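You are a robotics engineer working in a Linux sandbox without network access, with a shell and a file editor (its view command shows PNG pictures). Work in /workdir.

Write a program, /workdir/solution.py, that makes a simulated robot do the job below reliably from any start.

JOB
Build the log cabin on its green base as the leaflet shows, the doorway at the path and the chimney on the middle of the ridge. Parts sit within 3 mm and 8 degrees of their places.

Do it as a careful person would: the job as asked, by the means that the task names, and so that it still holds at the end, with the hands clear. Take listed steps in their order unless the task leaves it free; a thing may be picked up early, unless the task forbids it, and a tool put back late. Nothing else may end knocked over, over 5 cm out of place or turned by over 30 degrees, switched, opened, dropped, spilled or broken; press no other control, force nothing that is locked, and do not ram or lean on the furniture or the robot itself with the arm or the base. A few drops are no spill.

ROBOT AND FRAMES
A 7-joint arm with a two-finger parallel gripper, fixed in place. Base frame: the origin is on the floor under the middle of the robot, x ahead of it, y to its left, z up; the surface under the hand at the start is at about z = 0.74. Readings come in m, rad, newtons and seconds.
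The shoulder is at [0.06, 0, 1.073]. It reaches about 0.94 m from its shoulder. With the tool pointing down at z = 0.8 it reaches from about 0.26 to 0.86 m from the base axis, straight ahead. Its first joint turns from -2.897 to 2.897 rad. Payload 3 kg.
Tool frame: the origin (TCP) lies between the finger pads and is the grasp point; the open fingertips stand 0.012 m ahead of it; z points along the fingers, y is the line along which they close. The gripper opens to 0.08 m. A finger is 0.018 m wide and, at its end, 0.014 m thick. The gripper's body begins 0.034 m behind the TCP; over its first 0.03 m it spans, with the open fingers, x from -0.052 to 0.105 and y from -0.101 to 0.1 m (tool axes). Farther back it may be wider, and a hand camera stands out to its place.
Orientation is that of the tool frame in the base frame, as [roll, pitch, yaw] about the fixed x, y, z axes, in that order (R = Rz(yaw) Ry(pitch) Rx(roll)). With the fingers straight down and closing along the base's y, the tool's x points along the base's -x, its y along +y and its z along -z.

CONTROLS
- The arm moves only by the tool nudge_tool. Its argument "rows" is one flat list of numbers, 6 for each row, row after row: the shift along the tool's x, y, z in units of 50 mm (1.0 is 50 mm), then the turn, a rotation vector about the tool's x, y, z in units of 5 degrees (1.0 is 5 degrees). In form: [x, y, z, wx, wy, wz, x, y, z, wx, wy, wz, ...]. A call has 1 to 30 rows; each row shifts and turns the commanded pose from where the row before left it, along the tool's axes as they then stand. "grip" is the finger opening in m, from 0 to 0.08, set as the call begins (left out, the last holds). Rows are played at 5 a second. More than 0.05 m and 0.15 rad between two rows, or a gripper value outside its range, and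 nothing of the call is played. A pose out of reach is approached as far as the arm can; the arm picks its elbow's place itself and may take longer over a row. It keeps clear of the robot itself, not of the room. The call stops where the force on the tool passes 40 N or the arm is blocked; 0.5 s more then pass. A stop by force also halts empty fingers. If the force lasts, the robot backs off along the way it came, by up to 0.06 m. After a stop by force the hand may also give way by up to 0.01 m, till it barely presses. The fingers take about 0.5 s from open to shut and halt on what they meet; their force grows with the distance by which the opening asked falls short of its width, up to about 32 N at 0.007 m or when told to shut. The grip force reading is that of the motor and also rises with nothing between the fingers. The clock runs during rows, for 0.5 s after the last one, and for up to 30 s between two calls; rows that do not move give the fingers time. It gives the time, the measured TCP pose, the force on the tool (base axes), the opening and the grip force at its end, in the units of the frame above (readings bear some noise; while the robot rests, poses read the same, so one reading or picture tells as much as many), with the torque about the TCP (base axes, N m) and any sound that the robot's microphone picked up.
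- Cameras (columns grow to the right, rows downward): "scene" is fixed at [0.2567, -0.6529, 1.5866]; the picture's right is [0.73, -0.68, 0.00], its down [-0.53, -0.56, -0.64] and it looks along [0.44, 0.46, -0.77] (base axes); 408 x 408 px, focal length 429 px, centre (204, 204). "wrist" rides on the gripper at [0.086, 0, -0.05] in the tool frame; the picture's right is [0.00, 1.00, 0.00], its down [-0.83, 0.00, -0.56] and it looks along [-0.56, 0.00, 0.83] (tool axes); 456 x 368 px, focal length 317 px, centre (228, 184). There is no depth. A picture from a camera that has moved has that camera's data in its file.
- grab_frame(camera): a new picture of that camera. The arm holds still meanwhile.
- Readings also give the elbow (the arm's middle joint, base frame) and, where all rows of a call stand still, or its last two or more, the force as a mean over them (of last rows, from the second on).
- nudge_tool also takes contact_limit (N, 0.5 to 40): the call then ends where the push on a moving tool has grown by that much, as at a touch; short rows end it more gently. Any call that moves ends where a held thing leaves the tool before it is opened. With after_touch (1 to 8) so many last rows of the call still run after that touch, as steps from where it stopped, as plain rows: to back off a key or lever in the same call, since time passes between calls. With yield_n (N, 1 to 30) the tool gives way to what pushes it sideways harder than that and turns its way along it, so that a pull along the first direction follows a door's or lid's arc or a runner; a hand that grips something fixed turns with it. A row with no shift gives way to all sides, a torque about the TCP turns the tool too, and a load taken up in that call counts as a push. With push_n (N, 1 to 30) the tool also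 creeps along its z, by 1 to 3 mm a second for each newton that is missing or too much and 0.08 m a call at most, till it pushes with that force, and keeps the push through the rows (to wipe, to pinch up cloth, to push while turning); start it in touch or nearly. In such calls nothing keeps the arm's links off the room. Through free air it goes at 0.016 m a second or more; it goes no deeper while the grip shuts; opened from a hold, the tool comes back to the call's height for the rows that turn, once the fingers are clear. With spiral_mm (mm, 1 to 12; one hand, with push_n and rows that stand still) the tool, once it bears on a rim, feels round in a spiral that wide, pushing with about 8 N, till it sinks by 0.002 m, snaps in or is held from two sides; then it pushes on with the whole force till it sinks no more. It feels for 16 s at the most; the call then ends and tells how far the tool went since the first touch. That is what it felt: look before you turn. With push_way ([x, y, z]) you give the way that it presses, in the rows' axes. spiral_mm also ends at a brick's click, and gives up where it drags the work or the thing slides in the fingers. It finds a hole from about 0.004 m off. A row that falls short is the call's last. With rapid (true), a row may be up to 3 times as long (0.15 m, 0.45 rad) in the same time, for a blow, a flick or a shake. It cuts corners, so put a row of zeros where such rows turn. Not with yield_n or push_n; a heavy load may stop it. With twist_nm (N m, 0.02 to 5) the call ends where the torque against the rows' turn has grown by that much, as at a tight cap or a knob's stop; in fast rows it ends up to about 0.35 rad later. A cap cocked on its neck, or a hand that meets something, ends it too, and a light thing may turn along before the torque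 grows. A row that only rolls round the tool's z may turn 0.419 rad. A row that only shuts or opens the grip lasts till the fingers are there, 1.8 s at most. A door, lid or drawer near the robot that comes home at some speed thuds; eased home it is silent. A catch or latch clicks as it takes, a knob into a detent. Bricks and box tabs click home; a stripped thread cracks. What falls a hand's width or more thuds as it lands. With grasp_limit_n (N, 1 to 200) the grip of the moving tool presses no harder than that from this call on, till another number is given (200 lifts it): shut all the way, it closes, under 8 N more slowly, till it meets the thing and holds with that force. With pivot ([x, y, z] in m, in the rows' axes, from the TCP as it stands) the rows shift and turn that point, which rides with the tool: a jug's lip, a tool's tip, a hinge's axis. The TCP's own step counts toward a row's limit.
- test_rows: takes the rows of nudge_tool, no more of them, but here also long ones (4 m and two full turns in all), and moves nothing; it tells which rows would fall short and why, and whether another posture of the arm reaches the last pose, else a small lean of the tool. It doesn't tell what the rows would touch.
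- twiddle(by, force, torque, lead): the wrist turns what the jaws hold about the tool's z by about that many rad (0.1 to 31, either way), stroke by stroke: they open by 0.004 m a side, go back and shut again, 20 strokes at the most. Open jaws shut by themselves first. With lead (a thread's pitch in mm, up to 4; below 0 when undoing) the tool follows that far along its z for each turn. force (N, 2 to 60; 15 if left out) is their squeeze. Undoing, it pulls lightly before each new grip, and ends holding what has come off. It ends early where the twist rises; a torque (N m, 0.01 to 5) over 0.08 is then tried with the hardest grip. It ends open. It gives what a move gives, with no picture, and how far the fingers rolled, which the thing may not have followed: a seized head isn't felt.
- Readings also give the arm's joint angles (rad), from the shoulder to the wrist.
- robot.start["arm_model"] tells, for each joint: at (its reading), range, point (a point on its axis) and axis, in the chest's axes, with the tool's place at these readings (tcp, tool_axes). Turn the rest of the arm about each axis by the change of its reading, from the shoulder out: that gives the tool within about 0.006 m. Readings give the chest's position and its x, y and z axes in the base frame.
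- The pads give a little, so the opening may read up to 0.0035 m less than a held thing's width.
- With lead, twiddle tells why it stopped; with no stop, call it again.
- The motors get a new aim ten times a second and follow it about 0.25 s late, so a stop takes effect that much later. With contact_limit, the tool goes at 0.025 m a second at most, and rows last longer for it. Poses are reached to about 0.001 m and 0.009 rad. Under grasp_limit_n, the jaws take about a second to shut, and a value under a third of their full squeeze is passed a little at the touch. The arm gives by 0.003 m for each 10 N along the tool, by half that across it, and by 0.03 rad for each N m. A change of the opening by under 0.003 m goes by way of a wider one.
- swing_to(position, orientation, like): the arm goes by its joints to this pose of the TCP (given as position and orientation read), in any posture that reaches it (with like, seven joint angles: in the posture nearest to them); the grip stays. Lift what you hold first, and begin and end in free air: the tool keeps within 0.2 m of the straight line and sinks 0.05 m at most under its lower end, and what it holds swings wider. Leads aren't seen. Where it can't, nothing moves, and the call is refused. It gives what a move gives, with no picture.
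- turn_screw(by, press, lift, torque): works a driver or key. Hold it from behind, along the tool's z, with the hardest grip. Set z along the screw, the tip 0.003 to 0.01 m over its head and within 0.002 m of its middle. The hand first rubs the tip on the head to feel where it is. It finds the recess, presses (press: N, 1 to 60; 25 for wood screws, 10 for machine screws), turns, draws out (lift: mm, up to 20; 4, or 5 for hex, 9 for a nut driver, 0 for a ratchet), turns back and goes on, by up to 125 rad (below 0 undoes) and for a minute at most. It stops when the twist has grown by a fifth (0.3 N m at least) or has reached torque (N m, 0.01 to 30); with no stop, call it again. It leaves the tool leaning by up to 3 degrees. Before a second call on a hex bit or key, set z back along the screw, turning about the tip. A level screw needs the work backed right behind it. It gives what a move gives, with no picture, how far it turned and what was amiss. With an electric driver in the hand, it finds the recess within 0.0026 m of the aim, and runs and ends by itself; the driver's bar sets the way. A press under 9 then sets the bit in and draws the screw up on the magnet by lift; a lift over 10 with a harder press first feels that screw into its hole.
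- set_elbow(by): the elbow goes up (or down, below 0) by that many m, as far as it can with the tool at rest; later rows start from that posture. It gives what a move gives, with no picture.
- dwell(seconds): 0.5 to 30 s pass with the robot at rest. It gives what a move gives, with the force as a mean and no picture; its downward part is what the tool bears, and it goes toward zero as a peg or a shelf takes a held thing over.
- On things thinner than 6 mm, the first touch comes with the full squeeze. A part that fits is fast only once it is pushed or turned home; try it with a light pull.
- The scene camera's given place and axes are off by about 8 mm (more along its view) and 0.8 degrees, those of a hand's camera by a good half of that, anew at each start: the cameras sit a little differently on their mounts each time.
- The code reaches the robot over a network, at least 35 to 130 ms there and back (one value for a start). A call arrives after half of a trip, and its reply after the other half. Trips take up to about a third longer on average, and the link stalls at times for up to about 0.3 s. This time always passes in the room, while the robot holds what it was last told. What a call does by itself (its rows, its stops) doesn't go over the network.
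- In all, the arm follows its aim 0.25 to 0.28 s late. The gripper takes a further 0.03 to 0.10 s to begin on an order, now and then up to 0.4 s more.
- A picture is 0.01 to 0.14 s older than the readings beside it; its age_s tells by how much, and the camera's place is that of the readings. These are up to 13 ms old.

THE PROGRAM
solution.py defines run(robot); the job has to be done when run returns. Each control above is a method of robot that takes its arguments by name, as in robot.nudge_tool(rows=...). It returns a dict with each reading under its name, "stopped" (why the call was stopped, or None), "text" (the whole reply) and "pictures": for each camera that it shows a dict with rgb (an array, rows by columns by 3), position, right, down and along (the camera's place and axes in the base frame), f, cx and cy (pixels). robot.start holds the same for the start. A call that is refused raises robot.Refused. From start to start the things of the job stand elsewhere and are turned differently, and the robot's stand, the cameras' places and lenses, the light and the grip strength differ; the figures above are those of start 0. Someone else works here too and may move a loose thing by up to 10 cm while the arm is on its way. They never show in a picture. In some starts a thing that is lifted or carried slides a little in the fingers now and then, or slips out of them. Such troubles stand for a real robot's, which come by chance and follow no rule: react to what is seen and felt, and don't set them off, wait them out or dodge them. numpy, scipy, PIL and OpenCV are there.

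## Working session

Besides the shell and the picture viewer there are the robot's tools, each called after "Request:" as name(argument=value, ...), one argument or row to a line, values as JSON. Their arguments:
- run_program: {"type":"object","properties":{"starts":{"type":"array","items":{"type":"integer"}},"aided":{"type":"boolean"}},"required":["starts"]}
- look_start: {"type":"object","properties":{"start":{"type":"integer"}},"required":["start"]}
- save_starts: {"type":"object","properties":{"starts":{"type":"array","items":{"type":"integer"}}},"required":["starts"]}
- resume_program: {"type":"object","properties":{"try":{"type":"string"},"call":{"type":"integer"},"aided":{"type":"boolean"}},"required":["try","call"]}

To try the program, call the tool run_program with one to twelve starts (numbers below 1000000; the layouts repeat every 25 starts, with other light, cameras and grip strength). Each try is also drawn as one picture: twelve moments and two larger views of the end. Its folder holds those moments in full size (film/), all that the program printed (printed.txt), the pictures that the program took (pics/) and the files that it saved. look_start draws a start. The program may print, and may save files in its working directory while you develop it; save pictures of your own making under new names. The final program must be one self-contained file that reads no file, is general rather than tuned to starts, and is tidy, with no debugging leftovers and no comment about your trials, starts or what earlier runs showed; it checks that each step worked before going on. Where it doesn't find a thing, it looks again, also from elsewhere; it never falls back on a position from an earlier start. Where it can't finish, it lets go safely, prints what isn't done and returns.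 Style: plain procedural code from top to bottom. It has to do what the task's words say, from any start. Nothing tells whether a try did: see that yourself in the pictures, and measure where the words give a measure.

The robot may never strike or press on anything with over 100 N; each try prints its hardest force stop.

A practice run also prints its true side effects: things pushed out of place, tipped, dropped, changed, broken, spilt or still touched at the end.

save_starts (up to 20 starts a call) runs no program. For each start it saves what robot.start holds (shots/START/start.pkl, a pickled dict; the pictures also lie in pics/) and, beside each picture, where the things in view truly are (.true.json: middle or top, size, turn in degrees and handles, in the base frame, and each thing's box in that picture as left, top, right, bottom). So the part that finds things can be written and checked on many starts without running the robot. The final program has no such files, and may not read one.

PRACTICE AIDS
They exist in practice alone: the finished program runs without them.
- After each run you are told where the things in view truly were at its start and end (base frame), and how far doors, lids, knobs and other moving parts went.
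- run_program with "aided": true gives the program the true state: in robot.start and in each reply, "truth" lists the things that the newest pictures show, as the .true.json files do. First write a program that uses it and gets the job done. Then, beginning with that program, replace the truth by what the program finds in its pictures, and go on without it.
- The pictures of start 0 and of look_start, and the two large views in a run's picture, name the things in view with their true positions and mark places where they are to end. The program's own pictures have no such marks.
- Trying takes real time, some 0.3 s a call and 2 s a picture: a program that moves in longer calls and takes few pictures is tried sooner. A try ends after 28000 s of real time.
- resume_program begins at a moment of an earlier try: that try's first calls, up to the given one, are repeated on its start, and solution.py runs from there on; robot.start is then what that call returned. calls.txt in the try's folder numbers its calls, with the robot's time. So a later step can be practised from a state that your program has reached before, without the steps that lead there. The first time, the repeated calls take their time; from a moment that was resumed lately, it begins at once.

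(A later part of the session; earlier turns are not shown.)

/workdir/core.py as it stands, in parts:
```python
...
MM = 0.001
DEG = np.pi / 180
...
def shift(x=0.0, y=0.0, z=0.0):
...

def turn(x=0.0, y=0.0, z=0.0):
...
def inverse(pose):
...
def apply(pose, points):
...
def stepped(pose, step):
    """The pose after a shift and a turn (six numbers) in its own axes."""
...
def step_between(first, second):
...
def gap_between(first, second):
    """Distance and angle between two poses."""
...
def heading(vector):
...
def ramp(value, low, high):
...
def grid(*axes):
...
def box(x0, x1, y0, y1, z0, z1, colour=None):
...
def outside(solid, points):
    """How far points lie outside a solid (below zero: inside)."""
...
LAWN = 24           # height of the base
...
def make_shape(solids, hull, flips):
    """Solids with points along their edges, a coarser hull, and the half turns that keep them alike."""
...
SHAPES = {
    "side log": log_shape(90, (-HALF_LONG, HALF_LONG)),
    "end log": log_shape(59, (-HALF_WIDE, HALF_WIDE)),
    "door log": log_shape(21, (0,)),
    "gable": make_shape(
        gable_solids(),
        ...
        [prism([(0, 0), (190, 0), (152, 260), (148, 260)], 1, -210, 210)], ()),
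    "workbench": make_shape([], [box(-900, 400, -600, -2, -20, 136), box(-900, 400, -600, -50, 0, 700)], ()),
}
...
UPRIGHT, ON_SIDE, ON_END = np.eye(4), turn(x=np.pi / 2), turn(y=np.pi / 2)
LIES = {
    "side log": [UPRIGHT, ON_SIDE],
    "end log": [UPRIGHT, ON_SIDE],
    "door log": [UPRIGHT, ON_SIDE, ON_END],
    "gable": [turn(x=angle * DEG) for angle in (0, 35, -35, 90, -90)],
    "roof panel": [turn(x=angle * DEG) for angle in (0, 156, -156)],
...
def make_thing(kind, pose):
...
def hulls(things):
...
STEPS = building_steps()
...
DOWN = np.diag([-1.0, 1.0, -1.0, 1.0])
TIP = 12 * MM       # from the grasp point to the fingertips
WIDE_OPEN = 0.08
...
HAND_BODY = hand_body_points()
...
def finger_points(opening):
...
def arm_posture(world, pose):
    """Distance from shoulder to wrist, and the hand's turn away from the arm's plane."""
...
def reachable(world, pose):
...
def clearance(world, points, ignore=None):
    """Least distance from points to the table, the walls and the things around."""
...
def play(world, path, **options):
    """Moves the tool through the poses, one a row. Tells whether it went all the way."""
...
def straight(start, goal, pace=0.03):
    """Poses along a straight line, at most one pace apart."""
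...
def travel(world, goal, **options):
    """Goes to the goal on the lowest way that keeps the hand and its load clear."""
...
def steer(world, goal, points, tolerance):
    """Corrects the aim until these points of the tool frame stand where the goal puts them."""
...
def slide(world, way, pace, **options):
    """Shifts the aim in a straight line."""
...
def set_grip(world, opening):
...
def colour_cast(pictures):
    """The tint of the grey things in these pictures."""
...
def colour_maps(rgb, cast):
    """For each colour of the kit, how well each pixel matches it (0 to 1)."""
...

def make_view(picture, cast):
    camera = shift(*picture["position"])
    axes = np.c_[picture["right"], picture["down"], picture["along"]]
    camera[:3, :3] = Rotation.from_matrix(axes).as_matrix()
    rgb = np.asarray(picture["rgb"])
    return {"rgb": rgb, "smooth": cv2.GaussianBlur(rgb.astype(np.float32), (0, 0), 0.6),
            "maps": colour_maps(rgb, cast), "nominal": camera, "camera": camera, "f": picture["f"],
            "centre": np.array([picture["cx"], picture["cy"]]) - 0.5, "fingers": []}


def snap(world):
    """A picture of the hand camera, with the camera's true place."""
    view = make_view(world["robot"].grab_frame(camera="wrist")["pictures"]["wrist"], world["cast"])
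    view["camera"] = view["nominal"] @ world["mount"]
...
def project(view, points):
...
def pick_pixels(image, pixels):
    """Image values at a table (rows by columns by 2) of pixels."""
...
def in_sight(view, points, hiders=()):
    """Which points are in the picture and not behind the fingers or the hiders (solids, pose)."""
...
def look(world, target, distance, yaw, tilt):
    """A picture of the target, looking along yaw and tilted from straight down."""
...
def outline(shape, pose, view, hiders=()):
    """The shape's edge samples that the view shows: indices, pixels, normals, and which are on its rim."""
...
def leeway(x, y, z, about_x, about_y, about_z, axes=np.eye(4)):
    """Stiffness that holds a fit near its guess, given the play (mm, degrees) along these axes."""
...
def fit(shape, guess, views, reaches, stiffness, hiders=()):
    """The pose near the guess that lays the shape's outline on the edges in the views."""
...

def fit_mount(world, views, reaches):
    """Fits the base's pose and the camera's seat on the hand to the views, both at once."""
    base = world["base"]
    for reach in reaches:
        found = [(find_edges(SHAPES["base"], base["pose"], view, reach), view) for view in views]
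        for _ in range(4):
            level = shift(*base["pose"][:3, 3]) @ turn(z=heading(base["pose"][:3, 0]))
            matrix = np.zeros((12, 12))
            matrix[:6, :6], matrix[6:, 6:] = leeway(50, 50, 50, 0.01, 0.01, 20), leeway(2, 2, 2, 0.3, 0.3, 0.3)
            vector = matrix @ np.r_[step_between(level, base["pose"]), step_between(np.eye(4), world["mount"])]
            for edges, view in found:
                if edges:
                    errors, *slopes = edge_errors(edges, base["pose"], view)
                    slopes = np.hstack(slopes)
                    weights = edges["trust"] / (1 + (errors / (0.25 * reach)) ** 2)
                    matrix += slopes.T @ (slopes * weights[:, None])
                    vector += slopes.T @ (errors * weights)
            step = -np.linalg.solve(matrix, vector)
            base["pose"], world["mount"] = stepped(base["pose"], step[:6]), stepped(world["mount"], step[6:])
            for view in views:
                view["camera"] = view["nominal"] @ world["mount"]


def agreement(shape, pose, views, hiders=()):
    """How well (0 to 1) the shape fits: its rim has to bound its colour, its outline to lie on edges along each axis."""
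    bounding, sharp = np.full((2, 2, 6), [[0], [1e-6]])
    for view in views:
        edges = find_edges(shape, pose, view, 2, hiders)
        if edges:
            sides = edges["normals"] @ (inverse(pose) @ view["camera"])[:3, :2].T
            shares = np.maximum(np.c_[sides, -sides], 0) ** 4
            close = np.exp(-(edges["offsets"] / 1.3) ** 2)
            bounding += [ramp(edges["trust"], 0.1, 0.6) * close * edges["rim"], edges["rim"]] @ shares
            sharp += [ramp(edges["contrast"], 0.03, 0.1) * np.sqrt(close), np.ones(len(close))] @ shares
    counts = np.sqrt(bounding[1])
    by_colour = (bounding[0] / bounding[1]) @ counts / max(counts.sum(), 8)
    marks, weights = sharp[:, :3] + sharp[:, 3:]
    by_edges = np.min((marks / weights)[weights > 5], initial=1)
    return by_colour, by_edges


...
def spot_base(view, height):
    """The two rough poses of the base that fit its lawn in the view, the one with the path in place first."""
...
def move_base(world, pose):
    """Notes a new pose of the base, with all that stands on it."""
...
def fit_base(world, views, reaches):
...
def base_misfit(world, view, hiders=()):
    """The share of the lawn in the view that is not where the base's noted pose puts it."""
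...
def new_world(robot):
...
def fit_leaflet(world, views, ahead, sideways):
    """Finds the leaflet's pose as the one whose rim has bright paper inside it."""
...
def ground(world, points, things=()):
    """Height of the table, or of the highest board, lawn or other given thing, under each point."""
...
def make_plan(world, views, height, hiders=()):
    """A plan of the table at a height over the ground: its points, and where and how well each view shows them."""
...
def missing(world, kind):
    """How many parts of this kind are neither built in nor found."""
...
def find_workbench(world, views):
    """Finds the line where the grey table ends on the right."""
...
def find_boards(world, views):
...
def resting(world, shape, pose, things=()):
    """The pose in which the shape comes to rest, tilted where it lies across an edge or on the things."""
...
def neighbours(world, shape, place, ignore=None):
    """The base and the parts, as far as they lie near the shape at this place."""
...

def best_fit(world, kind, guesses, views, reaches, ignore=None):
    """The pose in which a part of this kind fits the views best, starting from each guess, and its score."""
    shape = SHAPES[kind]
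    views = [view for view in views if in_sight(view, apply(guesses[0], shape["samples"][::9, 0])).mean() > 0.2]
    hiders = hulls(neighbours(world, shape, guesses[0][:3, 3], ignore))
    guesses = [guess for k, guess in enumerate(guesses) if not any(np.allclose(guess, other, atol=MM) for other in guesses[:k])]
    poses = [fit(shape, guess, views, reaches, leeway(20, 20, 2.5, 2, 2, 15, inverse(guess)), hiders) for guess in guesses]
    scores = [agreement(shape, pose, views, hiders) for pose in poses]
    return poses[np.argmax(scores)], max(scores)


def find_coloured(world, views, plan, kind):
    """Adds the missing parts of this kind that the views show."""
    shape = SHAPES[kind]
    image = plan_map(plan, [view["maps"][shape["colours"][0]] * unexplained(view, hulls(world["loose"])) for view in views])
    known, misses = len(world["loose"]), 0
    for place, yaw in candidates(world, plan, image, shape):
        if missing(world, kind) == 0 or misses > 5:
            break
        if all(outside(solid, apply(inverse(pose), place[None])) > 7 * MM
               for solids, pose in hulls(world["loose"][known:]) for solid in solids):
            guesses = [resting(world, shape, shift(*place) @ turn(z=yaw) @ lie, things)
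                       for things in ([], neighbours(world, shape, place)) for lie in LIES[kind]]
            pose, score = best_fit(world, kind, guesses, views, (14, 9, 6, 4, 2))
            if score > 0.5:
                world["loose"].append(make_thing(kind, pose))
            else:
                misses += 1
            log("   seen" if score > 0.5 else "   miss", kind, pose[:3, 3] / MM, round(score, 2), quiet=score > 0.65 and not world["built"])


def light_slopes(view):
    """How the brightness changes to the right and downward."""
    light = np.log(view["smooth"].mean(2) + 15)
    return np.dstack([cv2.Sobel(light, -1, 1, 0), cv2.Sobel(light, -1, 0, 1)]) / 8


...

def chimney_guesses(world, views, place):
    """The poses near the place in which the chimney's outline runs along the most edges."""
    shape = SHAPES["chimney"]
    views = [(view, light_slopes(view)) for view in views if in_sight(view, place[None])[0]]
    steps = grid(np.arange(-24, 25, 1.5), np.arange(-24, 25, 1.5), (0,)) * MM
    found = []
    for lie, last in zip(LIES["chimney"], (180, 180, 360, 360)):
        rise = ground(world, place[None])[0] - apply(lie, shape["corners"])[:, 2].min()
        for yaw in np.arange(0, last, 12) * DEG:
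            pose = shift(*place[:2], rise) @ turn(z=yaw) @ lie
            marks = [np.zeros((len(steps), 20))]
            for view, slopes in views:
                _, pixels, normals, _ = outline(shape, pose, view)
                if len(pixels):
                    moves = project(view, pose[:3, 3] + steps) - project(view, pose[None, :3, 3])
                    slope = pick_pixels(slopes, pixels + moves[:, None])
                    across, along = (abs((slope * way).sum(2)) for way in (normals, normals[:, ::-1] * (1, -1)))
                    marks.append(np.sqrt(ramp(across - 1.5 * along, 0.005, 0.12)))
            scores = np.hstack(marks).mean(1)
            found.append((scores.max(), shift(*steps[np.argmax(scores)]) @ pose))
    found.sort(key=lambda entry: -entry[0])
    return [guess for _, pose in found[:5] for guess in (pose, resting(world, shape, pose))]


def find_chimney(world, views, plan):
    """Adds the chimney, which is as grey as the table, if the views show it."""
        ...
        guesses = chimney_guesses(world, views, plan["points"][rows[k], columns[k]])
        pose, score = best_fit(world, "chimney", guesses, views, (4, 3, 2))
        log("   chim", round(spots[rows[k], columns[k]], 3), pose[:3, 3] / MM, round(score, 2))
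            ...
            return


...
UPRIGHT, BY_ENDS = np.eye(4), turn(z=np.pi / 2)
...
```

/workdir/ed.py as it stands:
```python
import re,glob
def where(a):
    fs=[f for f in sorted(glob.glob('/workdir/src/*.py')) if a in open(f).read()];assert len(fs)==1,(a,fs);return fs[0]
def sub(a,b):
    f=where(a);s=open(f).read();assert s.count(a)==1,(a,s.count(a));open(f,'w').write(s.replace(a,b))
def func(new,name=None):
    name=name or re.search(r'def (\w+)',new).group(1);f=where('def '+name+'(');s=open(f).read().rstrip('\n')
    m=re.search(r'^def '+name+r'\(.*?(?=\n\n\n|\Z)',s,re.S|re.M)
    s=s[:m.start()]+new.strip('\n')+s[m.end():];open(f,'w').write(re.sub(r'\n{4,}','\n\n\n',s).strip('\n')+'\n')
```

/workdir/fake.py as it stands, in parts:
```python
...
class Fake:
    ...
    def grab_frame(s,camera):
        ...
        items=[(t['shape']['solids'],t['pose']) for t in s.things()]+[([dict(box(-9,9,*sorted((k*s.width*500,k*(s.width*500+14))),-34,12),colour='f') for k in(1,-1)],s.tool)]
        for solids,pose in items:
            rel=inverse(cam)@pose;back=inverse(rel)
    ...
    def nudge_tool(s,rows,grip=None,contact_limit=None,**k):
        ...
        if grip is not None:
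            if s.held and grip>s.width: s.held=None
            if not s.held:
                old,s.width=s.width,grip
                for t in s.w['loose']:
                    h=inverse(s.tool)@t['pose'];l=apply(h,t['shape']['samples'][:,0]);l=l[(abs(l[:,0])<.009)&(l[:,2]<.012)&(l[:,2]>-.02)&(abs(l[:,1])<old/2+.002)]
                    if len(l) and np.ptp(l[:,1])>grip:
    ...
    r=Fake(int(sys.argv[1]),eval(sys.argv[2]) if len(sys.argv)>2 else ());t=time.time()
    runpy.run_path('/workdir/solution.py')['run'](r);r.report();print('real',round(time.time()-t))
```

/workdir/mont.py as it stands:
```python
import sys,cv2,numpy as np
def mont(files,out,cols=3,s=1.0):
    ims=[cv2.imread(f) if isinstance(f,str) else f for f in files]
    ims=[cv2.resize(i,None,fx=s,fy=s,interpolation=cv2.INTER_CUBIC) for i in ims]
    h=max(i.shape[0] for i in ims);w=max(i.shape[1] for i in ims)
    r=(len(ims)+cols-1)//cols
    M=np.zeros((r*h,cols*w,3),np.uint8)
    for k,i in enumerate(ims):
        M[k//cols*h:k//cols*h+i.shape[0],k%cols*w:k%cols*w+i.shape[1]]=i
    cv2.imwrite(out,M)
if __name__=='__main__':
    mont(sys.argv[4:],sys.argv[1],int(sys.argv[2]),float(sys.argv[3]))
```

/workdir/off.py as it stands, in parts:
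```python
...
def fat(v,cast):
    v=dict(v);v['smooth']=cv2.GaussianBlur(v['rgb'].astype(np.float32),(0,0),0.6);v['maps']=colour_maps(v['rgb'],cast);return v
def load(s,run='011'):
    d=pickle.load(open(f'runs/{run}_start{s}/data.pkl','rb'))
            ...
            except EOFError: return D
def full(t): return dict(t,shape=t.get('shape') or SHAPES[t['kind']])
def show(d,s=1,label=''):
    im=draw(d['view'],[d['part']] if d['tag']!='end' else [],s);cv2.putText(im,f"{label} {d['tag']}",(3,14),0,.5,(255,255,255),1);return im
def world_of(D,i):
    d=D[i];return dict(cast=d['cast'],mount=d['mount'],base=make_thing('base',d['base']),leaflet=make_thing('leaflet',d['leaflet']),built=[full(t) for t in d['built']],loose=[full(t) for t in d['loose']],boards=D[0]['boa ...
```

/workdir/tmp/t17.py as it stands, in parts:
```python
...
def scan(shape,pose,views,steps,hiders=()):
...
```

```bash
cd /workdir && python3 - <<'E'
from ed import *
sub("    return by_colour, by_edges\n","    return min(by_colour, np.sqrt(by_colour * by_edges))\n")
func('','light_slopes')
func('''
def make_view(picture, cast):
    camera = shift(*picture["position"])
    axes = np.c_[picture["right"], picture["down"], picture["along"]]
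    camera[:3, :3] = Rotation.from_matrix(axes).as_matrix()
    rgb = np.asarray(picture["rgb"])
    smooth = cv2.GaussianBlur(rgb.astype(np.float32), (0, 0), 0.6)
    light = np.log(smooth.mean(2) + 15)
    return {"rgb": rgb, "smooth": smooth, "light": light, "maps": colour_maps(rgb, cast),
            "slopes": np.dstack([cv2.Sobel(light, -1, 1, 0), cv2.Sobel(light, -1, 0, 1)]) / 8,
            "nominal": camera, "camera": camera, "f": picture["f"],
            "centre": np.array([picture["cx"], picture["cy"]]) - 0.5, "fingers": []}
''')
sub('''    light = np.log(view["smooth"].mean(2) + 15)
    fine = abs(cv2.GaussianBlur(light, (0, 0), 0.8) - cv2.GaussianBlur(light, (0, 0), 2.5))''','''    fine = abs(cv2.GaussianBlur(view["light"], (0, 0), 0.8) - cv2.GaussianBlur(view["light"], (0, 0), 2.5))''')
sub('''def fit_mount(world''','''def scan(shape, pose, views, steps, hiders=()):
    """The score and the pose of that shift which lays the shape's outline along the most edges."""
    marks = [np.zeros((len(steps), 20))]
    for view in views:
        index, _, normals, _ = outline(shape, pose, view, hiders)
        if len(index):
            points = apply(pose, shape["samples"][index, 0]) + steps[:, None]
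            slope = pick_pixels(view["slopes"], project(view, points.reshape(-1, 3)).reshape(len(steps), -1, 2))
            across, along = (abs((slope * way).sum(2)) for way in (normals, normals[:, ::-1] * (1, -1)))
            marks.append(np.sqrt(ramp(across - 1.5 * along, 0.005, 0.12)))
    scores = np.hstack(marks).mean(1) - 2 * np.linalg.norm(steps, axis=1) ** 2
    return scores.max(), shift(*steps[np.argmax(scores)]) @ pose


def fit_closely(shape, guess, views, reaches, stiffness, hiders=()):
    """A fit that also sorts out the closely spaced edges across the part. Gives its score and pose."""
    pose = fit(shape, guess, views, reaches, stiffness, hiders)
    shifted = scan(shape, pose, views, np.outer(np.linspace(-6, 6, 41) * MM, pose[:3, 0]), hiders)[1]
    poses = [pose, fit(shape, shifted, views, (4, 3, 2), stiffness, hiders)]
    scores = [agreement(shape, pose, views, hiders) for pose in poses]
    return max(scores), poses[np.argmax(scores - np.array([0, 0.02]))]


def fit_mount(world''')
func('''
def best_fit(world, kind, guesses, views, reaches, ignore=None):
    """The score and the pose with which a part of this kind fits the views best, starting from each guess."""
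    shape = SHAPES[kind]
    views = [view for view in views if in_sight(view, apply(guesses[0], shape["samples"][::9, 0])).mean() > 0.2]
    hiders = hulls(neighbours(world, shape, guesses[0][:3, 3], ignore))
    fits = [fit_closely(shape, guess, views, reaches, leeway(20, 20, 2.5, 2, 2, 15, inverse(guess)), hiders)
            for k, guess in enumerate(guesses) if not any(np.allclose(guess, other, atol=MM) for other in guesses[:k])]
    return max(fits, key=lambda entry: entry[0])
''')
func('''
def chimney_guesses(world, views, place):
    """The poses near the place in which the chimney's outline runs along the most edges."""
    shape = SHAPES["chimney"]
    views = [view for view in views if in_sight(view, place[None])[0]]
    steps = grid(np.arange(-24, 25, 1.5), np.arange(-24, 25, 1.5), (0,)) * MM
    found = []
    for lie, last in zip(LIES["chimney"], (180, 180, 360, 360)):
        rise = ground(world, place[None])[0] - apply(lie, shape["corners"])[:, 2].min()
        found += [scan(shape, shift(*place[:2], rise) @ turn(z=yaw * DEG) @ lie, views, steps) for yaw in range(0, last, 12)]
    found.sort(key=lambda entry: -entry[0])
    return [guess for _, pose in found[:5] for guess in (pose, resting(world, shape, pose))]
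''')
sub('pose, score = best_fit(world, kind, guesses','score, pose = best_fit(world, kind, guesses')
sub('pose, score = best_fit(world, "chimney"','score, pose = best_fit(world, "chimney"')
E
cat > src/55_survey.py <<'E'
def find_parts(world, views):
    """Forgets the loose parts that are no longer where the views should show them, and adds the missing ones."""
    for part in list(world["loose"]):
        hiders = hulls(neighbours(world, part["shape"], part["pose"][:3, 3], part))
        points = apply(part["pose"], part["shape"]["samples"][::9, 0])
        showing = [view for view in views if in_sight(view, points, hiders).mean() > 0.7]
        if showing:
            score, pose = best_fit(world, part["kind"], [part["pose"]], showing, (4, 2), part)
            if score < 0.4 or gap_between(part["pose"], pose)[0] > 3 * MM:
                log("   gone", part["kind"], part["pose"][:3, 3] / MM, round(score, 2))
                forget(world, part)
    plan = make_plan(world, views, 10 * MM, [world["workbench"]])
    for kind in ("roof panel", "gable", "side log", "end log", "door log"):
        if missing(world, kind):
            find_coloured(world, views, plan, kind)
    if missing(world, "chimney"):
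        find_chimney(world, views, plan)


def forget(world, part):
    for pile in ("loose", "built"):
        world[pile] = [thing for thing in world[pile] if thing is not part]


def all_found(world):
    return not any(missing(world, kind) for kind in LIES)


def survey(world, yaw, distance):
    """Pictures of the whole table."""
    room = world["leaflet"]["pose"]
    places = ((-0.1, 0.14), (-0.1, 0.38), (-0.24, 0.28), (-0.4, 0.38), (-0.4, 0.14), (-0.4, -0.14),
              (-0.4, -0.42), (-0.24, -0.34), (-0.1, -0.42), (-0.1, -0.14))
    return [look(world, apply(room, (x, y, 0)), distance, heading(room[:3, 0]) + yaw, 14 * DEG) for x, y in places]


def search(world, place):
    """Takes stock of the parts round the place, and looks farther afield as long as any is missing."""
    place = np.r_[place[:2], world["table"]]
    views = []
    for yaw, distance in ((0, 0.3), (80, 0.32), (160, 0.36), (-70, 0.4)):
        views.append(look(world, place, distance, heading(place) + yaw * DEG, 16 * DEG))
        debug(world, "search", views[-1])
        if len(views) > 1:
            find_parts(world, views)
            if all_found(world):
                return
    for yaw, distance in ((70, 0.3), (-20, 0.34)):
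        if not all_found(world):
            find_parts(world, survey(world, yaw * DEG, distance))
E
cat > src/60_plan.py <<'E'
# ---------------------------------------------------------------- choosing the next move

HOVER = 50 * MM     # the hand takes its close look from this far back
BY_ENDS = turn(z=np.pi / 2)


def lean(pose):
    """Angle between the fingers and straight down."""
    return np.arccos(np.clip(-pose[2, 2], -1, 1))


def both_ways(*angles):
    return sorted({sign * angle for angle in angles for sign in (1, -1)})


def along(*offsets, z=0):
    return [(x, 0, z) for x in offsets]


SQUARE = [(pitch, 0) for pitch in both_ways(0, 10, 20, 30, 40, 45, 50)]
ASKEW = list(product(both_ways(0, 20, 30), both_ways(8, 15, 21)))
STEEP = [(pitch, 0) for pitch in both_ways(60, 90, 125, 135, 180)]


def grasps(kind, frame, width, centres, depths, leans, cost=0):
    """Tool poses on a part. The fingers close along the frame's y; the first centre and depth are the best.

    A grasp is steady enough to build with if it is square, nearly upright, and shows the camera the part's end.
    """
    found = []
    for centre, depth, (pitch, roll) in product(centres, depths, leans):
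        pinch = shift(*np.array(centre) * MM) @ frame @ turn(y=pitch * DEG) @ shift(z=depth * MM - TIP) @ DOWN
        pose = pinch @ turn(x=roll * DEG) @ shift(z=-TIP)
        x, _, z = apply(inverse(pose), SHAPES[kind]["corners"]).T
        if min(outside(solid, apply(pose, HAND_BODY)).min() for solid in SHAPES[kind]["hull"]) > 10 * MM:
            found.append({"pose": pose, "square": pinch @ shift(z=-TIP), "width": width * MM,
                          "slack": 0.25 * abs(roll) * MM,
                          "steady": cost == roll == 0 and lean(pose) < 21 * DEG and (x + 0.07 * z).max() < 78 * MM,
                          "cost": cost + np.linalg.norm(np.subtract(centre, centres[0])) / 25
                          + abs(depth - depths[0]) / 4 + abs(pitch) / 15 + abs(roll) / 5})
    return found


GRASPS = {
    "side log": grasps("side log", UPRIGHT, 14, along(-20, -35, -50, 0, 20, 50, 80), (6, 9, 12, 14.5), SQUARE + ASKEW)
    + grasps("side log", ON_SIDE, 19, along(-20, -50, 0, 20, 50), (8, 11, 14.5), SQUARE + ASKEW),
    "end log": grasps("end log", UPRIGHT, 14, along(0, -10, 10, -20, 20, -50, 50), (6, 9, 12, 14.5), SQUARE + ASKEW)
    + grasps("end log", ON_SIDE, 19, along(0, -10, 10, -20, 20), (8, 11, 14.5), SQUARE + ASKEW),
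    "door log": grasps("door log", BY_ENDS, 42, along(0), (6, 8, 11, 14.5), SQUARE + STEEP)
    + grasps("door log", UPRIGHT, 14, along(0, -14, 14), (6, 9, 12), SQUARE + ASKEW + STEEP, cost=2)
    + grasps("door log", ON_SIDE, 19, along(-14, 14), (8, 11), SQUARE + ASKEW, cost=4),
    "gable": grasps("gable", UPRIGHT, 14, along(0) + along(-20, 20, z=-6) + along(-40, 40, z=-10), (7, 12, 17),
                    SQUARE + ASKEW),
    "roof panel": grasps("roof panel", UPRIGHT, 13, along(-28, -45, 0, 25, 50, -70, 70, z=5), (7, 9.5, 12, 14),
                         SQUARE + ASKEW),
    "chimney": grasps("chimney", BY_ENDS, 27, along(0, z=14), (3, 7), SQUARE + ASKEW + STEEP)
    + grasps("chimney", UPRIGHT, 30, along(0, z=14), (3, 7), SQUARE + ASKEW + STEEP)
    + grasps("chimney", BY_ENDS, 24, along(0, z=-10), (5, 8), STEEP, cost=1)
    + grasps("chimney", UPRIGHT, 28, along(0, z=-14), (5, 8), STEEP, cost=1),
}

# The ways to set a part down for a better grasp, the most helpful first. From a slight tilt it rights itself.
HELPFUL_LIES = {
    "side log": [UPRIGHT, ON_END, ON_SIDE],
    "end log": [UPRIGHT, ON_END, ON_SIDE],
    "door log": [UPRIGHT, turn(x=15 * DEG), ON_SIDE, ON_END],
    "gable": [UPRIGHT],
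    "roof panel": [UPRIGHT],
    "chimney": [UPRIGHT, turn(x=10 * DEG), turn(y=10 * DEG), ON_SIDE, ON_END, turn(x=np.pi)],
}


def hand_fits(world, pose, opening, part):
    """Whether the hand can come to this pose and leave it again, and has not failed there before."""
    way = [pose @ shift(z=-back) for back in (0, HOVER / 2, HOVER)]
    return (all(reachable(world, step) for step in way)
            and all(clearance(world, apply(step, finger_points(opening)), part) > 1.4 * MM
                    and clearance(world, apply(step, HAND_BODY), part) > 4 * MM for step in way)
            and all(abs(apply(pose, HAND_BODY) - apply(failed, HAND_BODY)).max() > 8 * MM for failed in world["failed"]))


def best_access(world, part, poses, grasp, gaps):
    """The easiest way to have the grasp on the part at one of the poses: cost, pose and opening."""
    options = [(np.inf, None, None)]
    for pose in (pose @ alike for pose in poses for alike in part["shape"]["alike"]):
        if lean(pose @ grasp["pose"]) < 58 * DEG:
            stretch, twist = arm_posture(world, pose @ grasp["pose"])
            cost = ramp(stretch, 0.67, 0.71) + ramp(abs(twist - 45 * DEG), 90 * DEG, 150 * DEG)
            for rank, opening in enumerate(grasp["width"] + grasp["slack"] + np.array(gaps) * MM):
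                if cost + 0.5 * rank < options[-1][0] and hand_fits(world, pose @ grasp["pose"], opening, part):
                    options.append((cost + 0.5 * rank, pose, opening))
    return options[-1]


def best_move(world, parts, goals, choices):
    """The easiest way to bring one of the parts to one of the goals with one of the grasps, or None."""
    best, least = None, np.inf
    for grasp in sorted(choices, key=lambda grasp: grasp["cost"]):
        if grasp["cost"] >= least:
            break
        for part in parts:
            taking, start, opening = best_access(world, part, [part["pose"]], grasp, (4,) if grasp["slack"] else (20, 12, 7))
            if grasp["cost"] + taking < least:
                leaving, goal, _ = best_access(world, part, goals, grasp, (4,) if grasp["slack"] else (8,))
                if grasp["cost"] + taking + leaving < least:
                    least = grasp["cost"] + taking + leaving
                    best = {"part": part, "grasp": grasp, "start": start, "opening": opening, "goal": goal, "final": False}
    return best


def free_spots(world, part):
    """Level places with room for the part and the hand, the best first."""
    spots = apply(world["leaflet"]["pose"], grid(np.arange(-0.48, -0.1, 0.02), np.arange(-0.4, 0.38, 0.02), (0,)))
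    spots[:, 2] = ground(world, spots)
    others = np.vstack([apply(thing["pose"], thing["shape"]["samples"][::9, 0])
                        for thing in [world["base"]] + world["loose"] if thing is not part])
    room = np.linalg.norm(spots[:, None, :2] - others[:, :2], axis=2).min(1) - part["shape"]["radius"]
    room = np.minimum(room, 0.08)
    for angle in np.arange(12) * np.pi / 6:
        rim = spots + apply(turn(z=angle), (part["shape"]["radius"] + 8 * MM, 0, 0))
        room[abs(ground(world, rim) - spots[:, 2]) > MM] -= 0.02
    costs = (0.08 * np.linalg.norm(spots - part["pose"][:3, 3], axis=1) - room
             + 0.3 * np.maximum(abs(np.linalg.norm(spots[:, :2], axis=1) - 0.58) - 0.08, 0))
    chosen = []
    for spot in spots[np.argsort(costs)]:
        if len(chosen) < 3 and all(np.linalg.norm(spot - other) > 0.08 for other in chosen):
            chosen.append(spot)
    return chosen


def spare_poses(world, part, lie):
    """The part in this lie on the free spots, turned every way, the least turned first."""
    rise = -apply(lie, part["shape"]["corners"])[:, 2].min()
    yaws = heading(part["pose"][:3, 0]) + np.array([0, 30, -30, 60, -60, 90, -90, 120, -120, 150, -150, 180]) * DEG
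    return [shift(*spot + (0, 0, rise)) @ turn(z=yaw) @ lie for spot in free_spots(world, part) for yaw in yaws]


def plan_aside(world, part):
    """A move that brings the part to a free spot, lying better than it does or at least as well, or None."""
    for lie in HELPFUL_LIES[part["kind"]]:
        same = any((part["pose"] @ alike)[2, :3] @ lie[2, :3] > 0.9 for alike in part["shape"]["alike"])
        if same and part["moves"] > 2:
            return None
        move = best_move(world, [part], spare_poses(world, part, lie), GRASPS[part["kind"]])
        if move or same:
            return move
    return None


def distance_between(first, second, lift=0.0):
    """Least distance from the first thing, lifted by so much, to the second."""
    points = apply(inverse(second["pose"]) @ shift(z=lift) @ first["pose"], first["shape"]["samples"][:, 0])
    return min(outside(solid, points).min() for solid in second["shape"]["hull"])


def uncovered(world, parts):
    """Those of the parts that have no loose part lying on them."""
    return [part for part in parts
            if all(distance_between(part, other, 10 * MM) > -3 * MM for other in world["loose"] if other is not part)]


def plan_move(world):
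    """The next move: the next part to its place, or else one that makes room for that. None if there is none."""
    kind, place = STEPS[len(world["built"])]
    site = make_thing("site", world["base"]["pose"])
    in_the_way = [part for part in world["loose"] if distance_between(part, site) < 0]
    wanted = in_the_way or [part for part in world["loose"] if part["kind"] == kind]
    if len(in_the_way) < 2 and all(part["kind"] == kind for part in wanted):
        steady = [grasp for grasp in GRASPS[kind] if grasp["steady"]]
        move = best_move(world, uncovered(world, wanted), [world["base"]["pose"] @ place], steady)
        if move:
            return dict(move, final=True)
    crowding = [part for part in world["loose"]
                if part["moves"] == 0 and any(part is not other and distance_between(part, other) < 30 * MM for other in wanted)]
    for part in uncovered(world, wanted + crowding + (world["built"][-1:] if in_the_way else [])):
        move = plan_aside(world, part)
        if move:
            return move
    return None
E
cat > src/70_move.py <<'E'
# ---------------------------------------------------------------- moving a part

def other_lies(world, part):
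    """The part's pose and the others that it could be mistaken for."""
    pose, shape = part["pose"], part["shape"]
    guesses = [resting(world, shape, pose), resting(world, shape, pose @ (BY_ENDS if part["kind"] == "chimney" else ON_SIDE))]
    return [pose] + [guess for guess in guesses if abs(guess[2, 3] - pose[2, 3]) < 5 * MM]


def holding(world, grasp):
    """Whether the fingers stand as far apart as this grasp needs."""
    return -4 * MM < world["reading"]["gripper_width"] - grasp["width"] < 1.5 * MM + grasp["slack"]


def look_closely(world, part):
    """Refits the part to a new picture. Gives the view, or None if the part is not as expected."""
    view = snap(world)
    score, pose = best_fit(world, part["kind"], other_lies(world, part), [view], (12, 8, 5, 3, 2), part)
    debug(world, "close", view, part["kind"], pose, part["pose"], score)
    distance, angle = gap_between(part["pose"], pose)
    if score > 0.35:
        part["pose"] = pose
    else:
        world["doubt"] = pose[:3, 3]
    return view if score > 0.35 and distance < 4 * MM and angle < 7 * DEG else None


def reach_for(world, move):
    """Brings the open fingers round the part. Tells whether they are there."""
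    part, grasp = move["part"], move["grasp"]["pose"]
    part["pose"] = move["start"]
    if travel(world, part["pose"] @ grasp @ shift(z=-HOVER), grip=move["opening"]):
        views = [look_closely(world, part)]
        if not views[0]:
            return False
        ready = part["pose"] @ grasp @ shift(z=-22 * MM)
        if (play(world, straight(world["aim"], ready, 15 * MM) + [ready])
                and steer(world, ready, finger_points(move["opening"]), 1.2 * MM)):
            way = [world["aim"] @ shift(z=depth * MM) for depth in (4, 7, 10, 13, 16, 18, 19.5, 21, 22)]
            play(world, way, contact_limit=5)
        if step_between(ready, world["tool"])[2] > 18.5 * MM:
            views.append(look_closely(world, part))
            if views[1]:
                part["pose"] = best_fit(world, part["kind"], [part["pose"]], views, (4, 3, 2), part)[1]
            return views[1] is not None
    log("   blocked", step_between(part["pose"] @ grasp, world["tool"]) / U, world["reading"]["stopped"])
    world["failed"].append(move["start"] @ grasp)
    world["doubt"] = part["pose"][:3, 3]
    return False


def withdraw(world):
    slide(world, -world["aim"][:3, 2] * HOVER, 10 * MM)


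def pick_up(world, move):
    """Grips the part and lifts it. Tells whether it is in the hand."""
    part, grasp = move["part"], move["grasp"]
    if reach_for(world, move):
        miss = step_between(part["pose"] @ grasp["pose"], world["tool"]) * (1, 0, 1, 0, 1, 0)
        set_grip(world, 0)
        log("   width", world["reading"]["gripper_width"], world["reading"]["wrist_force"], miss / U, quiet=grasp["steady"])
        if holding(world, grasp):
            forget(world, part)
            part["moves"] += 1
            world.update(held=part, hold=inverse(stepped(grasp["pose"], miss)), failed=[])
            slide(world, (0, 0, 25 * MM), 6 * MM)
            return True
        set_grip(world, move["opening"])
        world["failed"].append(move["start"] @ grasp["pose"])
        world["doubt"] = part["pose"][:3, 3]
    withdraw(world)
    return False


def measure_hold(world, grasp):
    """Sees how the held part sits between the fingers. Gives the view, or None if it does not show that."""
    view, shape, hold = snap(world), world["held"]["shape"], world["hold"]
    holds = [hold, inverse(grasp["square"])] if grasp["slack"] else [hold]
    stiffness = leeway(1.5, 0.5, 5, 0.1 + grasp["slack"] / MM, 2, 0.3, inverse(hold))
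    sinking = -world["tool"][2, :3] * (MM, 0, MM)
    best, pose = -1, None
    for pitch, depth, start in product((0, 7, -7, 15, -15), (0, 3, 6, 9, 12), holds):
        guess = world["tool"] @ shift(*depth * sinking) @ turn(y=pitch * DEG) @ start
        score, found = fit_closely(shape, guess, [view], (12, 8, 5, 3, 2) if pitch or depth else (5, 3, 2), stiffness)
        if score > best + 0.03:
            best, pose = score, found
        if best > 0.55 and depth == 12 and start is holds[-1]:
            break
    debug(world, "hold", view, world["held"]["kind"], pose, world["tool"] @ hold, best)
    if best < 0.35:
        return None
    world["hold"] = inverse(world["tool"]) @ pose
    return view


def lower(world, goal, above, below):
    """Lowers the held part on to the goal until it touches. Gives how far above the goal that was."""
    ready = shift(z=above) @ goal @ inverse(world["hold"])
    load = apply(world["hold"], world["held"]["shape"]["corners"])
    if play(world, straight(world["aim"], ready, 5 * MM) + [ready], contact_limit=5) and steer(world, ready, load, 0.6 * MM):
        slide(world, (0, 0, -above - below), 1.2 * MM, contact_limit=4)
    log("   seat", step_between(goal, world["tool"] @ world["hold"]) / U, world["reading"]["wrist_force"], world["reading"]["gripper_width"], (world["reading"]["stopped"] or "free")[-50:])
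    return (world["tool"] @ world["hold"] - goal)[2, 3]


def seat(world, grasp, goal):
    """Sets the held part into its place on the cabin. Tells whether it has sunk in there."""
    part = world["held"]
    if part["kind"] == "roof panel":
        # Set down a little way up the slope, it clears the gables' lips and then slides down to them.
        goal = goal @ shift(y=3 * MM * np.sign(goal[2, 1]))
    for x, y in ((0, 0), (0, 0), (1.5, 0), (-1.5, 0), (0, 1.5), (0, -1.5), (1.5, 1.5), (-1.5, -1.5), (1.5, -1.5), (-1.5, 1.5)):
        view = holding(world, grasp) and measure_hold(world, grasp)
        if not view or base_misfit(world, view, [(part["shape"]["hull"], world["tool"] @ world["hold"])]) > 0.07:
            return False
        height = lower(world, goal @ shift(x * MM, y * MM), 7 * MM, 4 * MM)
        if height < -3 * MM or height > 12 * MM or not holding(world, grasp):
            return False
        if height < 2.3 * MM:
            centre(world, shift(z=height + 0.3 * MM) @ goal)
            return True
        slide(world, (0, 0, 4 * MM), 4 * MM)
    return False


def centre(world, goal):
    """Eases the seated part, and the logs under it within their play, towards the goal."""
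    for _ in range(3):
        error = (goal - world["tool"] @ world["hold"])[:3, 3]
        if np.linalg.norm(error[:2]) < 0.8 * MM or not slide(world, 0.7 * error, MM, contact_limit=4):
            break
    log("   centred", step_between(goal, world["tool"] @ world["hold"]) / U, quiet=True)


def release(world, pile):
    """Lets go of the held part, which joins the loose or the built ones, and withdraws."""
    part = world["held"]
    part["pose"] = world["tool"] @ world["hold"]
    set_grip(world, min(world["reading"]["gripper_width"] + 9 * MM, WIDE_OPEN))
    world[pile].append(part)
    world["held"] = None
    withdraw(world)


def set_aside(world, grasp, goals):
    """Puts the held part down on a free spot."""
    part = world["held"]
    measure_hold(world, grasp)
    actual = dict(grasp, pose=inverse(world["hold"]) @ shift(z=-3 * MM))
    goal = best_access(world, part, goals + spare_poses(world, part, UPRIGHT), actual, (0,))[1]
    if goal is None:
        goal = part["pose"]
    travel(world, shift(z=25 * MM) @ goal @ inverse(world["hold"]))
    if holding(world, grasp):
        measure_hold(world, grasp)
        lower(world, goal, 8 * MM, 15 * MM)
        release(world, "loose")


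def deliver(world, move):
    """Carries the held part to its goal; if it will not go in there, to a free spot."""
    grasp = move["grasp"]
    if move["final"]:
        if travel(world, shift(z=25 * MM) @ move["goal"] @ inverse(world["hold"])) and seat(world, grasp, move["goal"]):
            release(world, "built")
            return
        slide(world, (0, 0, 25 * MM), 8 * MM)
    if holding(world, grasp):
        log("   aside", world["reading"]["gripper_width"])
        set_aside(world, grasp, [] if move["final"] else [move["goal"]])
    log("   DROPPED", world["reading"]["clock"], world["tool"][:3, 3] / MM, world["reading"]["gripper_width"], quiet=not world["held"])
    world.update(held=None, doubt=world["tool"][:3, 3])
E
cat > src/80_run.py <<'E'
# ---------------------------------------------------------------- the job

def view_base(world, ahead, distance, yaw, tilt):
    away = world["leaflet"]["pose"][:3, 0]
    return look(world, world["base"]["pose"][:3, 3] + ahead * away, distance, heading(away) + yaw * DEG, tilt * DEG)


def sight_base(world):
    """Finds the base roughly from high above. Gives the view that shows it, or None."""
    last = world["base"]["pose"]
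    for yaw, distance in ((0, 0.38), (0, 0.5), (60, 0.5), (-60, 0.5)):
        view = view_base(world, 0, distance, yaw, 18)
        poses = spot_base(view, last[2, 3])
        if poses:
            move_base(world, min(poses, key=lambda pose: gap_between(pose, last)[1]) if world["built"] else poses[0])
            fit_base(world, [view], (10, 6, 3))
            return view
    return None


def place_room(world):
    """Finds the base in a wide picture, and puts the leaflet and the workbench where they stand to it."""
    picture = world["robot"].start["pictures"]["scene"]
    view = make_view(picture, colour_cast([picture["rgb"]]))
    for bearing in (0, 35, -35, None):
        poses = spot_base(view, world["table"] + LAWN * MM)
        if poses or bearing is None:
            break
        view = look(world, apply(turn(z=bearing * DEG), (0.55, 0, world["table"])), 0.45, bearing * DEG, 10 * DEG)
    if poses:
        middle = poses[0] @ shift(-15 * MM, 0, -LAWN * MM)
        world["base"]["pose"] = poses[0]
        world["leaflet"]["pose"] = middle @ turn(z=np.pi * (middle[:2, 0] @ middle[:2, 3] < 0)) @ shift(0.17)
        world["workbench"]["pose"] = world["leaflet"]["pose"] @ shift(y=-0.54)


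def find_base(world):
    """Finds the base, and on it the camera's true seat on the hand. Gives the views of it, or None."""
    place_room(world)
    for _ in range(4):
        views = [sight_base(world)]
        if not views[0]:
            continue
        fit_leaflet(world, views, 90, 0)
        for stance in ((0, 0.25, 80, 28), (-0.06, 0.15, 170, 22), (0.06, 0.15, 20, 46),
                       (0, 0.25, -80, 28), (-0.06, 0.15, 0, 10)):
            views.append(view_base(world, *stance))
            fit_mount(world, views, (16, 10, 6, 3, 2))
        log("cal", np.array([[base_misfit(world, view), agreement(SHAPES["base"], world["base"]["pose"], [view])] for view in views]).T.ravel())
        if all(base_misfit(world, view) < 0.03 for view in views):
            world["table"] = world["leaflet"]["pose"][2, 3] = world["base"]["pose"][2, 3] - LAWN * MM
            return views
        world["mount"] = np.eye(4)
        world["base"]["pose"][2, 3] = world["table"] + LAWN * MM
    return None


def follow_base(world):
    """Finds the base anew, in case it has been moved."""
    view = sight_base(world)
    if view:
        fit_base(world, [view, view_base(world, 0, 0.27, -80, 28), view_base(world, 0, 0.27, 80, 28)], (10, 6, 3, 2))
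    debug(world, "FOLLOW", view, "base", world["base"]["pose"])


def in_place(world, number, views):
    """Refits the built part with this number to the views. Tells whether it is where the leaflet has it."""
    part = world["built"][number]
    goal = world["base"]["pose"] @ STEPS[number][1]
    goal = min((goal @ alike for alike in part["shape"]["alike"]), key=lambda pose: gap_between(pose, part["pose"])[1])
    part["score"], pose = best_fit(world, part["kind"], [goal, part["pose"], shift(z=4.5 * MM) @ goal], views, (8, 5, 3, 2), part)
    debug(world, "check", views[-1], part["kind"], pose, goal, part["score"], views[0], quiet=number < len(world["built"]) - 1)
    if part["score"] < 0.45:
        return False
    part["pose"] = pose
    distance, angle = gap_between(goal, pose)
    lifted = (apply(pose, part["shape"]["corners"]) - apply(goal, part["shape"]["corners"]))[:, 2].max()
    return distance < 2.4 * MM and angle < 6 * DEG and lifted < 3 * MM


def check_cabin(world):
    """Looks whether the base and the newest parts are in place. Parts that are not count as loose again."""
    views = [snap(world)] if world["doubt"] is None else []
    for yaw in (80, -80, 0):
        views.append(view_base(world, 0, 0.27 + 0.004 * len(world["built"]), yaw, 28))
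        if yaw == 80 and base_misfit(world, views[-1]) > 0.03:
            follow_base(world)
            views, world["doubt"] = [snap(world)], world["base"]["pose"][:3, 3]
        wrong = [number for number in range(len(world["built"]))[-3:] if not in_place(world, number, views)]
        if not wrong:
            return
    world["loose"] += [part for part in world["built"][wrong[0]:] if part["score"] >= 0.45]
    world["built"] = world["built"][:wrong[0]]
    if not all_found(world):
        world["doubt"] = world["base"]["pose"][:3, 3]
    log("   WRONG", wrong)


def build(world):
    """Moves parts until the cabin stands or no move is left."""
    for _ in range(4 * len(STEPS)):
        if len(world["built"]) == len(STEPS):
            return
        if world["doubt"] is not None:
            search(world, world["doubt"])
            world["doubt"] = None
        move = plan_move(world)
        if move is None:
            world.update(loose=[], failed=[])
            find_parts(world, survey(world, 0, 0.34))
            search(world, world["base"]["pose"][:3, 3])
            move = plan_move(world)
        if move is None:
            return
        log(len(world["built"]), move["part"]["kind"], "t", world["reading"]["clock"], "from", move["start"][:3, 3] / MM, move["start"][2, :3], "grasp", move["grasp"]["pose"][:3, 3] / MM, move["grasp"]["pose"][:3, 2], round(move["opening"] / MM), move["final"])
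        if pick_up(world, move):
            deliver(world, move)
            check_cabin(world)


def run(robot):
    world = new_world(robot)
    base_views = find_base(world)
    if base_views is None:
        print("Not done: the base was not found, so nothing is built.")
        return
    views = survey(world, 0, 0.36)
    fit_leaflet(world, base_views + views, 24, 100)
    find_workbench(world, views)
    find_boards(world, views)
    find_parts(world, views)
    if not all_found(world):
        find_parts(world, survey(world, 70 * DEG, 0.3))
    debug(world, "survey", views + base_views)
    log("found", len(world["loose"]), "mount", step_between(np.eye(4), world["mount"]) / U, world["base"]["pose"][:3, 3] / MM)
    build(world)
    view_base(world, 0, 0.35, 80, 28)
    debug(world, "finish", None)
    if len(world["built"]) == len(STEPS):
        print("The cabin is built.")
    else:
        print("Not done: still to be placed:", ", ".join(kind for kind, _ in STEPS[len(world["built"]):]))
E
python3 - <<'E'
from ed import *
sub('''    "workbench": make_shape(''','''    "site": make_shape([], [box(-92, 92, -62, 62, 0, 150)], ()),
    "workbench": make_shape(''')
E
cat > x_dbg.py <<'E'
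import pickle,builtins,traceback,re
U=np.repeat([MM,DEG],3)
np.set_printoptions(precision=2,suppress=True,linewidth=200)
DBG=[]
def log(*a,quiet=False):
    s=' '.join(str(np.round(x,1) if isinstance(x,np.ndarray) and abs(x).max()>1 else x) for x in a)
    s=re.sub(r'(?<=\S) +',' ',s).replace('[ ','[').replace(' ]',']')
    with open('log.txt','a') as f: builtins.print(('~' if quiet else '')+s,file=f)
def slim(v): return v and ([slim(x) for x in v] if isinstance(v,list) else {k:v[k] for k in ('rgb','nominal','camera','f','centre','tool','fingers')})
def lite(t): return {k:t[k] for k in t if k!='shape'}
def debug(w,tag,view,kind=None,pose=None,ref=None,score=0,first=None,quiet=False):
    if tag=='finish':
        b=w['base']['pose'];away=heading(w['leaflet']['pose'][:3,0])
        vs=[look(w,apply(b,(0,0,.07)),.24,away+yaw*DEG,52*DEG) for yaw in (110,40,-60)]
        out=[]
        for k,(kind,place) in list(enumerate(STEPS))[:len(w['built'])][-7:]:
            sc,p=best_fit(w,kind,[b@place],vs,(8,5,3,2),w['built'][k]);e=step_between(b@place,p)/U
            out.append('%s %.2f %s %.1f'%(kind[:4],sc,e[:3].round(1),np.linalg.norm(e[3:])))
        log('END',w['reading']['clock'],' | '.join(out))
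        for v in vs: debug(w,'end',v)
        return
    log('  ',len(DBG),tag,*([] if ref is None else [(step_between(ref,pose)/U).round(1),round(score,2)]),*([pose[:3,3]/MM] if tag=='FOLLOW' else []),quiet=quiet or tag=='end')
    if quiet: return
    DBG.append(0)
    with open('dbg.pkl','ab') as f: pickle.dump(dict(tag=tag,view=slim(view),first=slim(first),part=kind and dict(kind=kind,pose=pose),ref=ref,score=score,hold=w['hold'],cast=w['cast'],mount=w['mount'],base=w['base']['pose'],leaflet=w['leaflet']['pose'],workbench=w['workbench']['pose'],built=[lite(t) for t in w['built']],loose=[lite(t) for t in w['loose']],boards=w['boards'] if len(DBG)==1 else None,clock=w['reading']['clock'],shoulder=w['shoulder'],lens=w['lens'],table=w['table']),f)
_run=run
def run(robot):
    try: _run(robot)
    except Exception as e:
        log(traceback.format_exc());builtins.print('CRASH',repr(e)[:200])
E
cat > build.sh <<'E'
#!/bin/bash
# build.sh [extra files...]: joins src/[0-9]*.py (+ extras) into solution.py; without extras the log()/debug() lines are left out
cd /workdir; python3 - "$@" <<'P'
import sys,glob,re
fs=sorted(glob.glob('src/[0-9]*.py'))
code='\n\n\n'.join(open(f).read().strip('\n') for f in fs)+'\n'
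clean=re.sub(r'(?m)^ +(log|debug)\(.*\n','',code)
open('core.py','w').write(clean)
open('solution.py','w').write(code+''.join('\n\n'+open(f).read() for f in sys.argv[1:]) if sys.argv[1:] else clean)
P
E
python3 - <<'E'
s=open('/workdir/off.py').read()
s=s.replace("v['maps']=colour_maps(v['rgb'],cast);return v","v['maps']=colour_maps(v['rgb'],cast)\n    v['light']=l=np.log(v['smooth'].mean(2)+15);v['slopes']=np.dstack([cv2.Sobel(l,-1,1,0),cv2.Sobel(l,-1,0,1)])/8;return v")
s=s.replace("[d['part']] if d['tag']!='end' else []","[d['part']] if d['part'] and d['tag']!='end' else []")
s=s.replace("tool=d['view']['tool'],aim=d['view']['tool'])","tool=None,aim=None,workbench=make_thing('workbench',d.get('workbench')),held=None,hold=d.get('hold'),failed=[],doubt=None)")
s=s.replace("def full(t): return dict(t,","def full(t): return dict({'moves':0,**t},")
open('/workdir/off.py','w').write(s)
s=open('/workdir/fake.py').read()
s=s.replace("        for solids,pose in items:","        items.append(([box(-900,400,-700,-580,-1,.1,'wood')],s.w['leaflet']['pose']))\n        for solids,pose in items:")
s=s.replace("if s.held and grip>s.width: s.held=None","""if s.held and grip>s.width:
                t=s.held[0];s.held=None;P=t['pose']
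                if t['kind']=='roof panel' and P[2,3]>.82:
                    g=min((s.w['base']['pose']@STEPS[k][1] for k in(16,17)),key=lambda g:gap_between(g,P)[0]);t['pose']=P@shift(y=step_between(P,g)[1])
                elif P[2,3]<.768 and .85<abs(P[2,2])<.995: t['pose']=resting(s.w,t['shape'],shift(*P[:3,3])@turn(z=heading(P[:3,0])))""")
open('/workdir/fake.py','w').write(s)
E
cat > lg.sh <<'E'
#!/bin/bash
f=/workdir/runs/$1/log.txt; [ "$1" = fake ] && f=/workdir/tmp/fake/log.txt
grep -v '^~' $f | sed 's/ [^]]*changed by.*/ touch/; s/\b0\.\([0-9]\)/.\1/g; s/-0\. /0 /g; s/ 0\. / 0 /g; s/ 0\. / 0 /g'
E
./build.sh x_dbg.py && python3 fake.py 8 && ./lg.sh fake | head -30
```

```text
FAKE: COLLISION at 468 [ 0.69 -0.28  0.78]
FAKE: COLLISION at 804 [ 0.43 -0.46  0.78]
FAKE: COLLISION at 1698 [ 0.43 -0.46  0.78]
FAKE: COLLISION at 1908 [ 0.43 -0.46  0.78]
Not done: still to be placed: chimney
FAKE: 3536 s 1400 calls 0.9 0.6 0.7 0.5 0.3 0.5 1.1 0.7 0.8 0.7 0.9 0.7 1.3 1.2 0.7 1.0 1.5 0.5 437.9!
real 180
cal [0. 0 0 .01 0 0 .87 .91 .9 .92 .89 .87]
   chim .072 [449.2 -451.2 762.5] .82
   0 survey
found 19 mount [.4 -.4 1.9 0 -.2 .1] [639.5 -93.4 764.5]
0 door log t 50.0 from [580. 85.7 759.] [0 0 1.] grasp [0. 0 6.] [0. 0 -1.] 62 True
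   1 close [.1 -.1 .2 -.3 -.2 -.1] .95
   2 close [0. .2 -.2 .3 -.3 -.1] .89
   3 hold [0. .4 -.3 .1 0 -0.] .79
   seat [.2 -.45 -.68 0 0 .29] [0, 0, 0] .040200000223110904 stopped: force
   4 check [.2 -.8 -.4 -.1 0 .2] .85
1 door log t 72.7 from [627. 54.4 759.1] [0 -.01 1.] grasp [0. 0 6.] [0. 0 -1.] 62 True
   5 close [-.2 -.1 .7 .3 0 -.2] .95
   6 close [0. .1 -.2 .4 -.2 .1] .92
   7 hold [0 .1 -.1 .2 0 0.] .76
   seat [-.15 -.47 -.1 -.09 .08 -.01] [0, 0, 0] .04020000086447545 stopped: force
   8 check [-.1 -.6 -.1 -.1 .1 .2] .85
2 end log t 98.0 from [597.4 -278.9 759.9] [.01 0 1.] grasp [0. 0 6.] [0. 0 -1.] 34 True
   9 close [.1 -.1 -.1 .2 0 0.] .83
   10 close [-.1 0 0 -.2 .3 -0.] .85
   11 hold [-.1 0 0 0 .2 0.] .76
   seat [-.31 .4 -.57 .01 .01 -.25] [0, 0, 0] .01320000049708002 stopped: force
   12 check [-.2 .4 -.5 0 -.1 -.3] .79
3 side log t 120.4 from [732.3 212.3 759.] [0. -.01 1.] grasp [-20. 0 6.] [0. 0 -1.] 34 True
   13 close [.1 -.3 -.5 1.2 0 -.1] .84
   14 close [0 .1 .1 -.2 .2 0.] .85
   15 hold [-.1 0 .2 0 0 0.] .71
   seat [.24 -.05 -.5 -.02 -.05 -.11] [0, 0, 0] .013200000687137114 stopped: force
   16 check [.2 -.1 -.5 -.5 -.1 -.1] .73
4 side log t 144.8 from [552.3 212.7 759.1] [0 0 1.] grasp [-20. 0 6.] [0. 0 -1.] 34 True
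   17 close [0 0 .1 .6 -.2 -0.] .82
```

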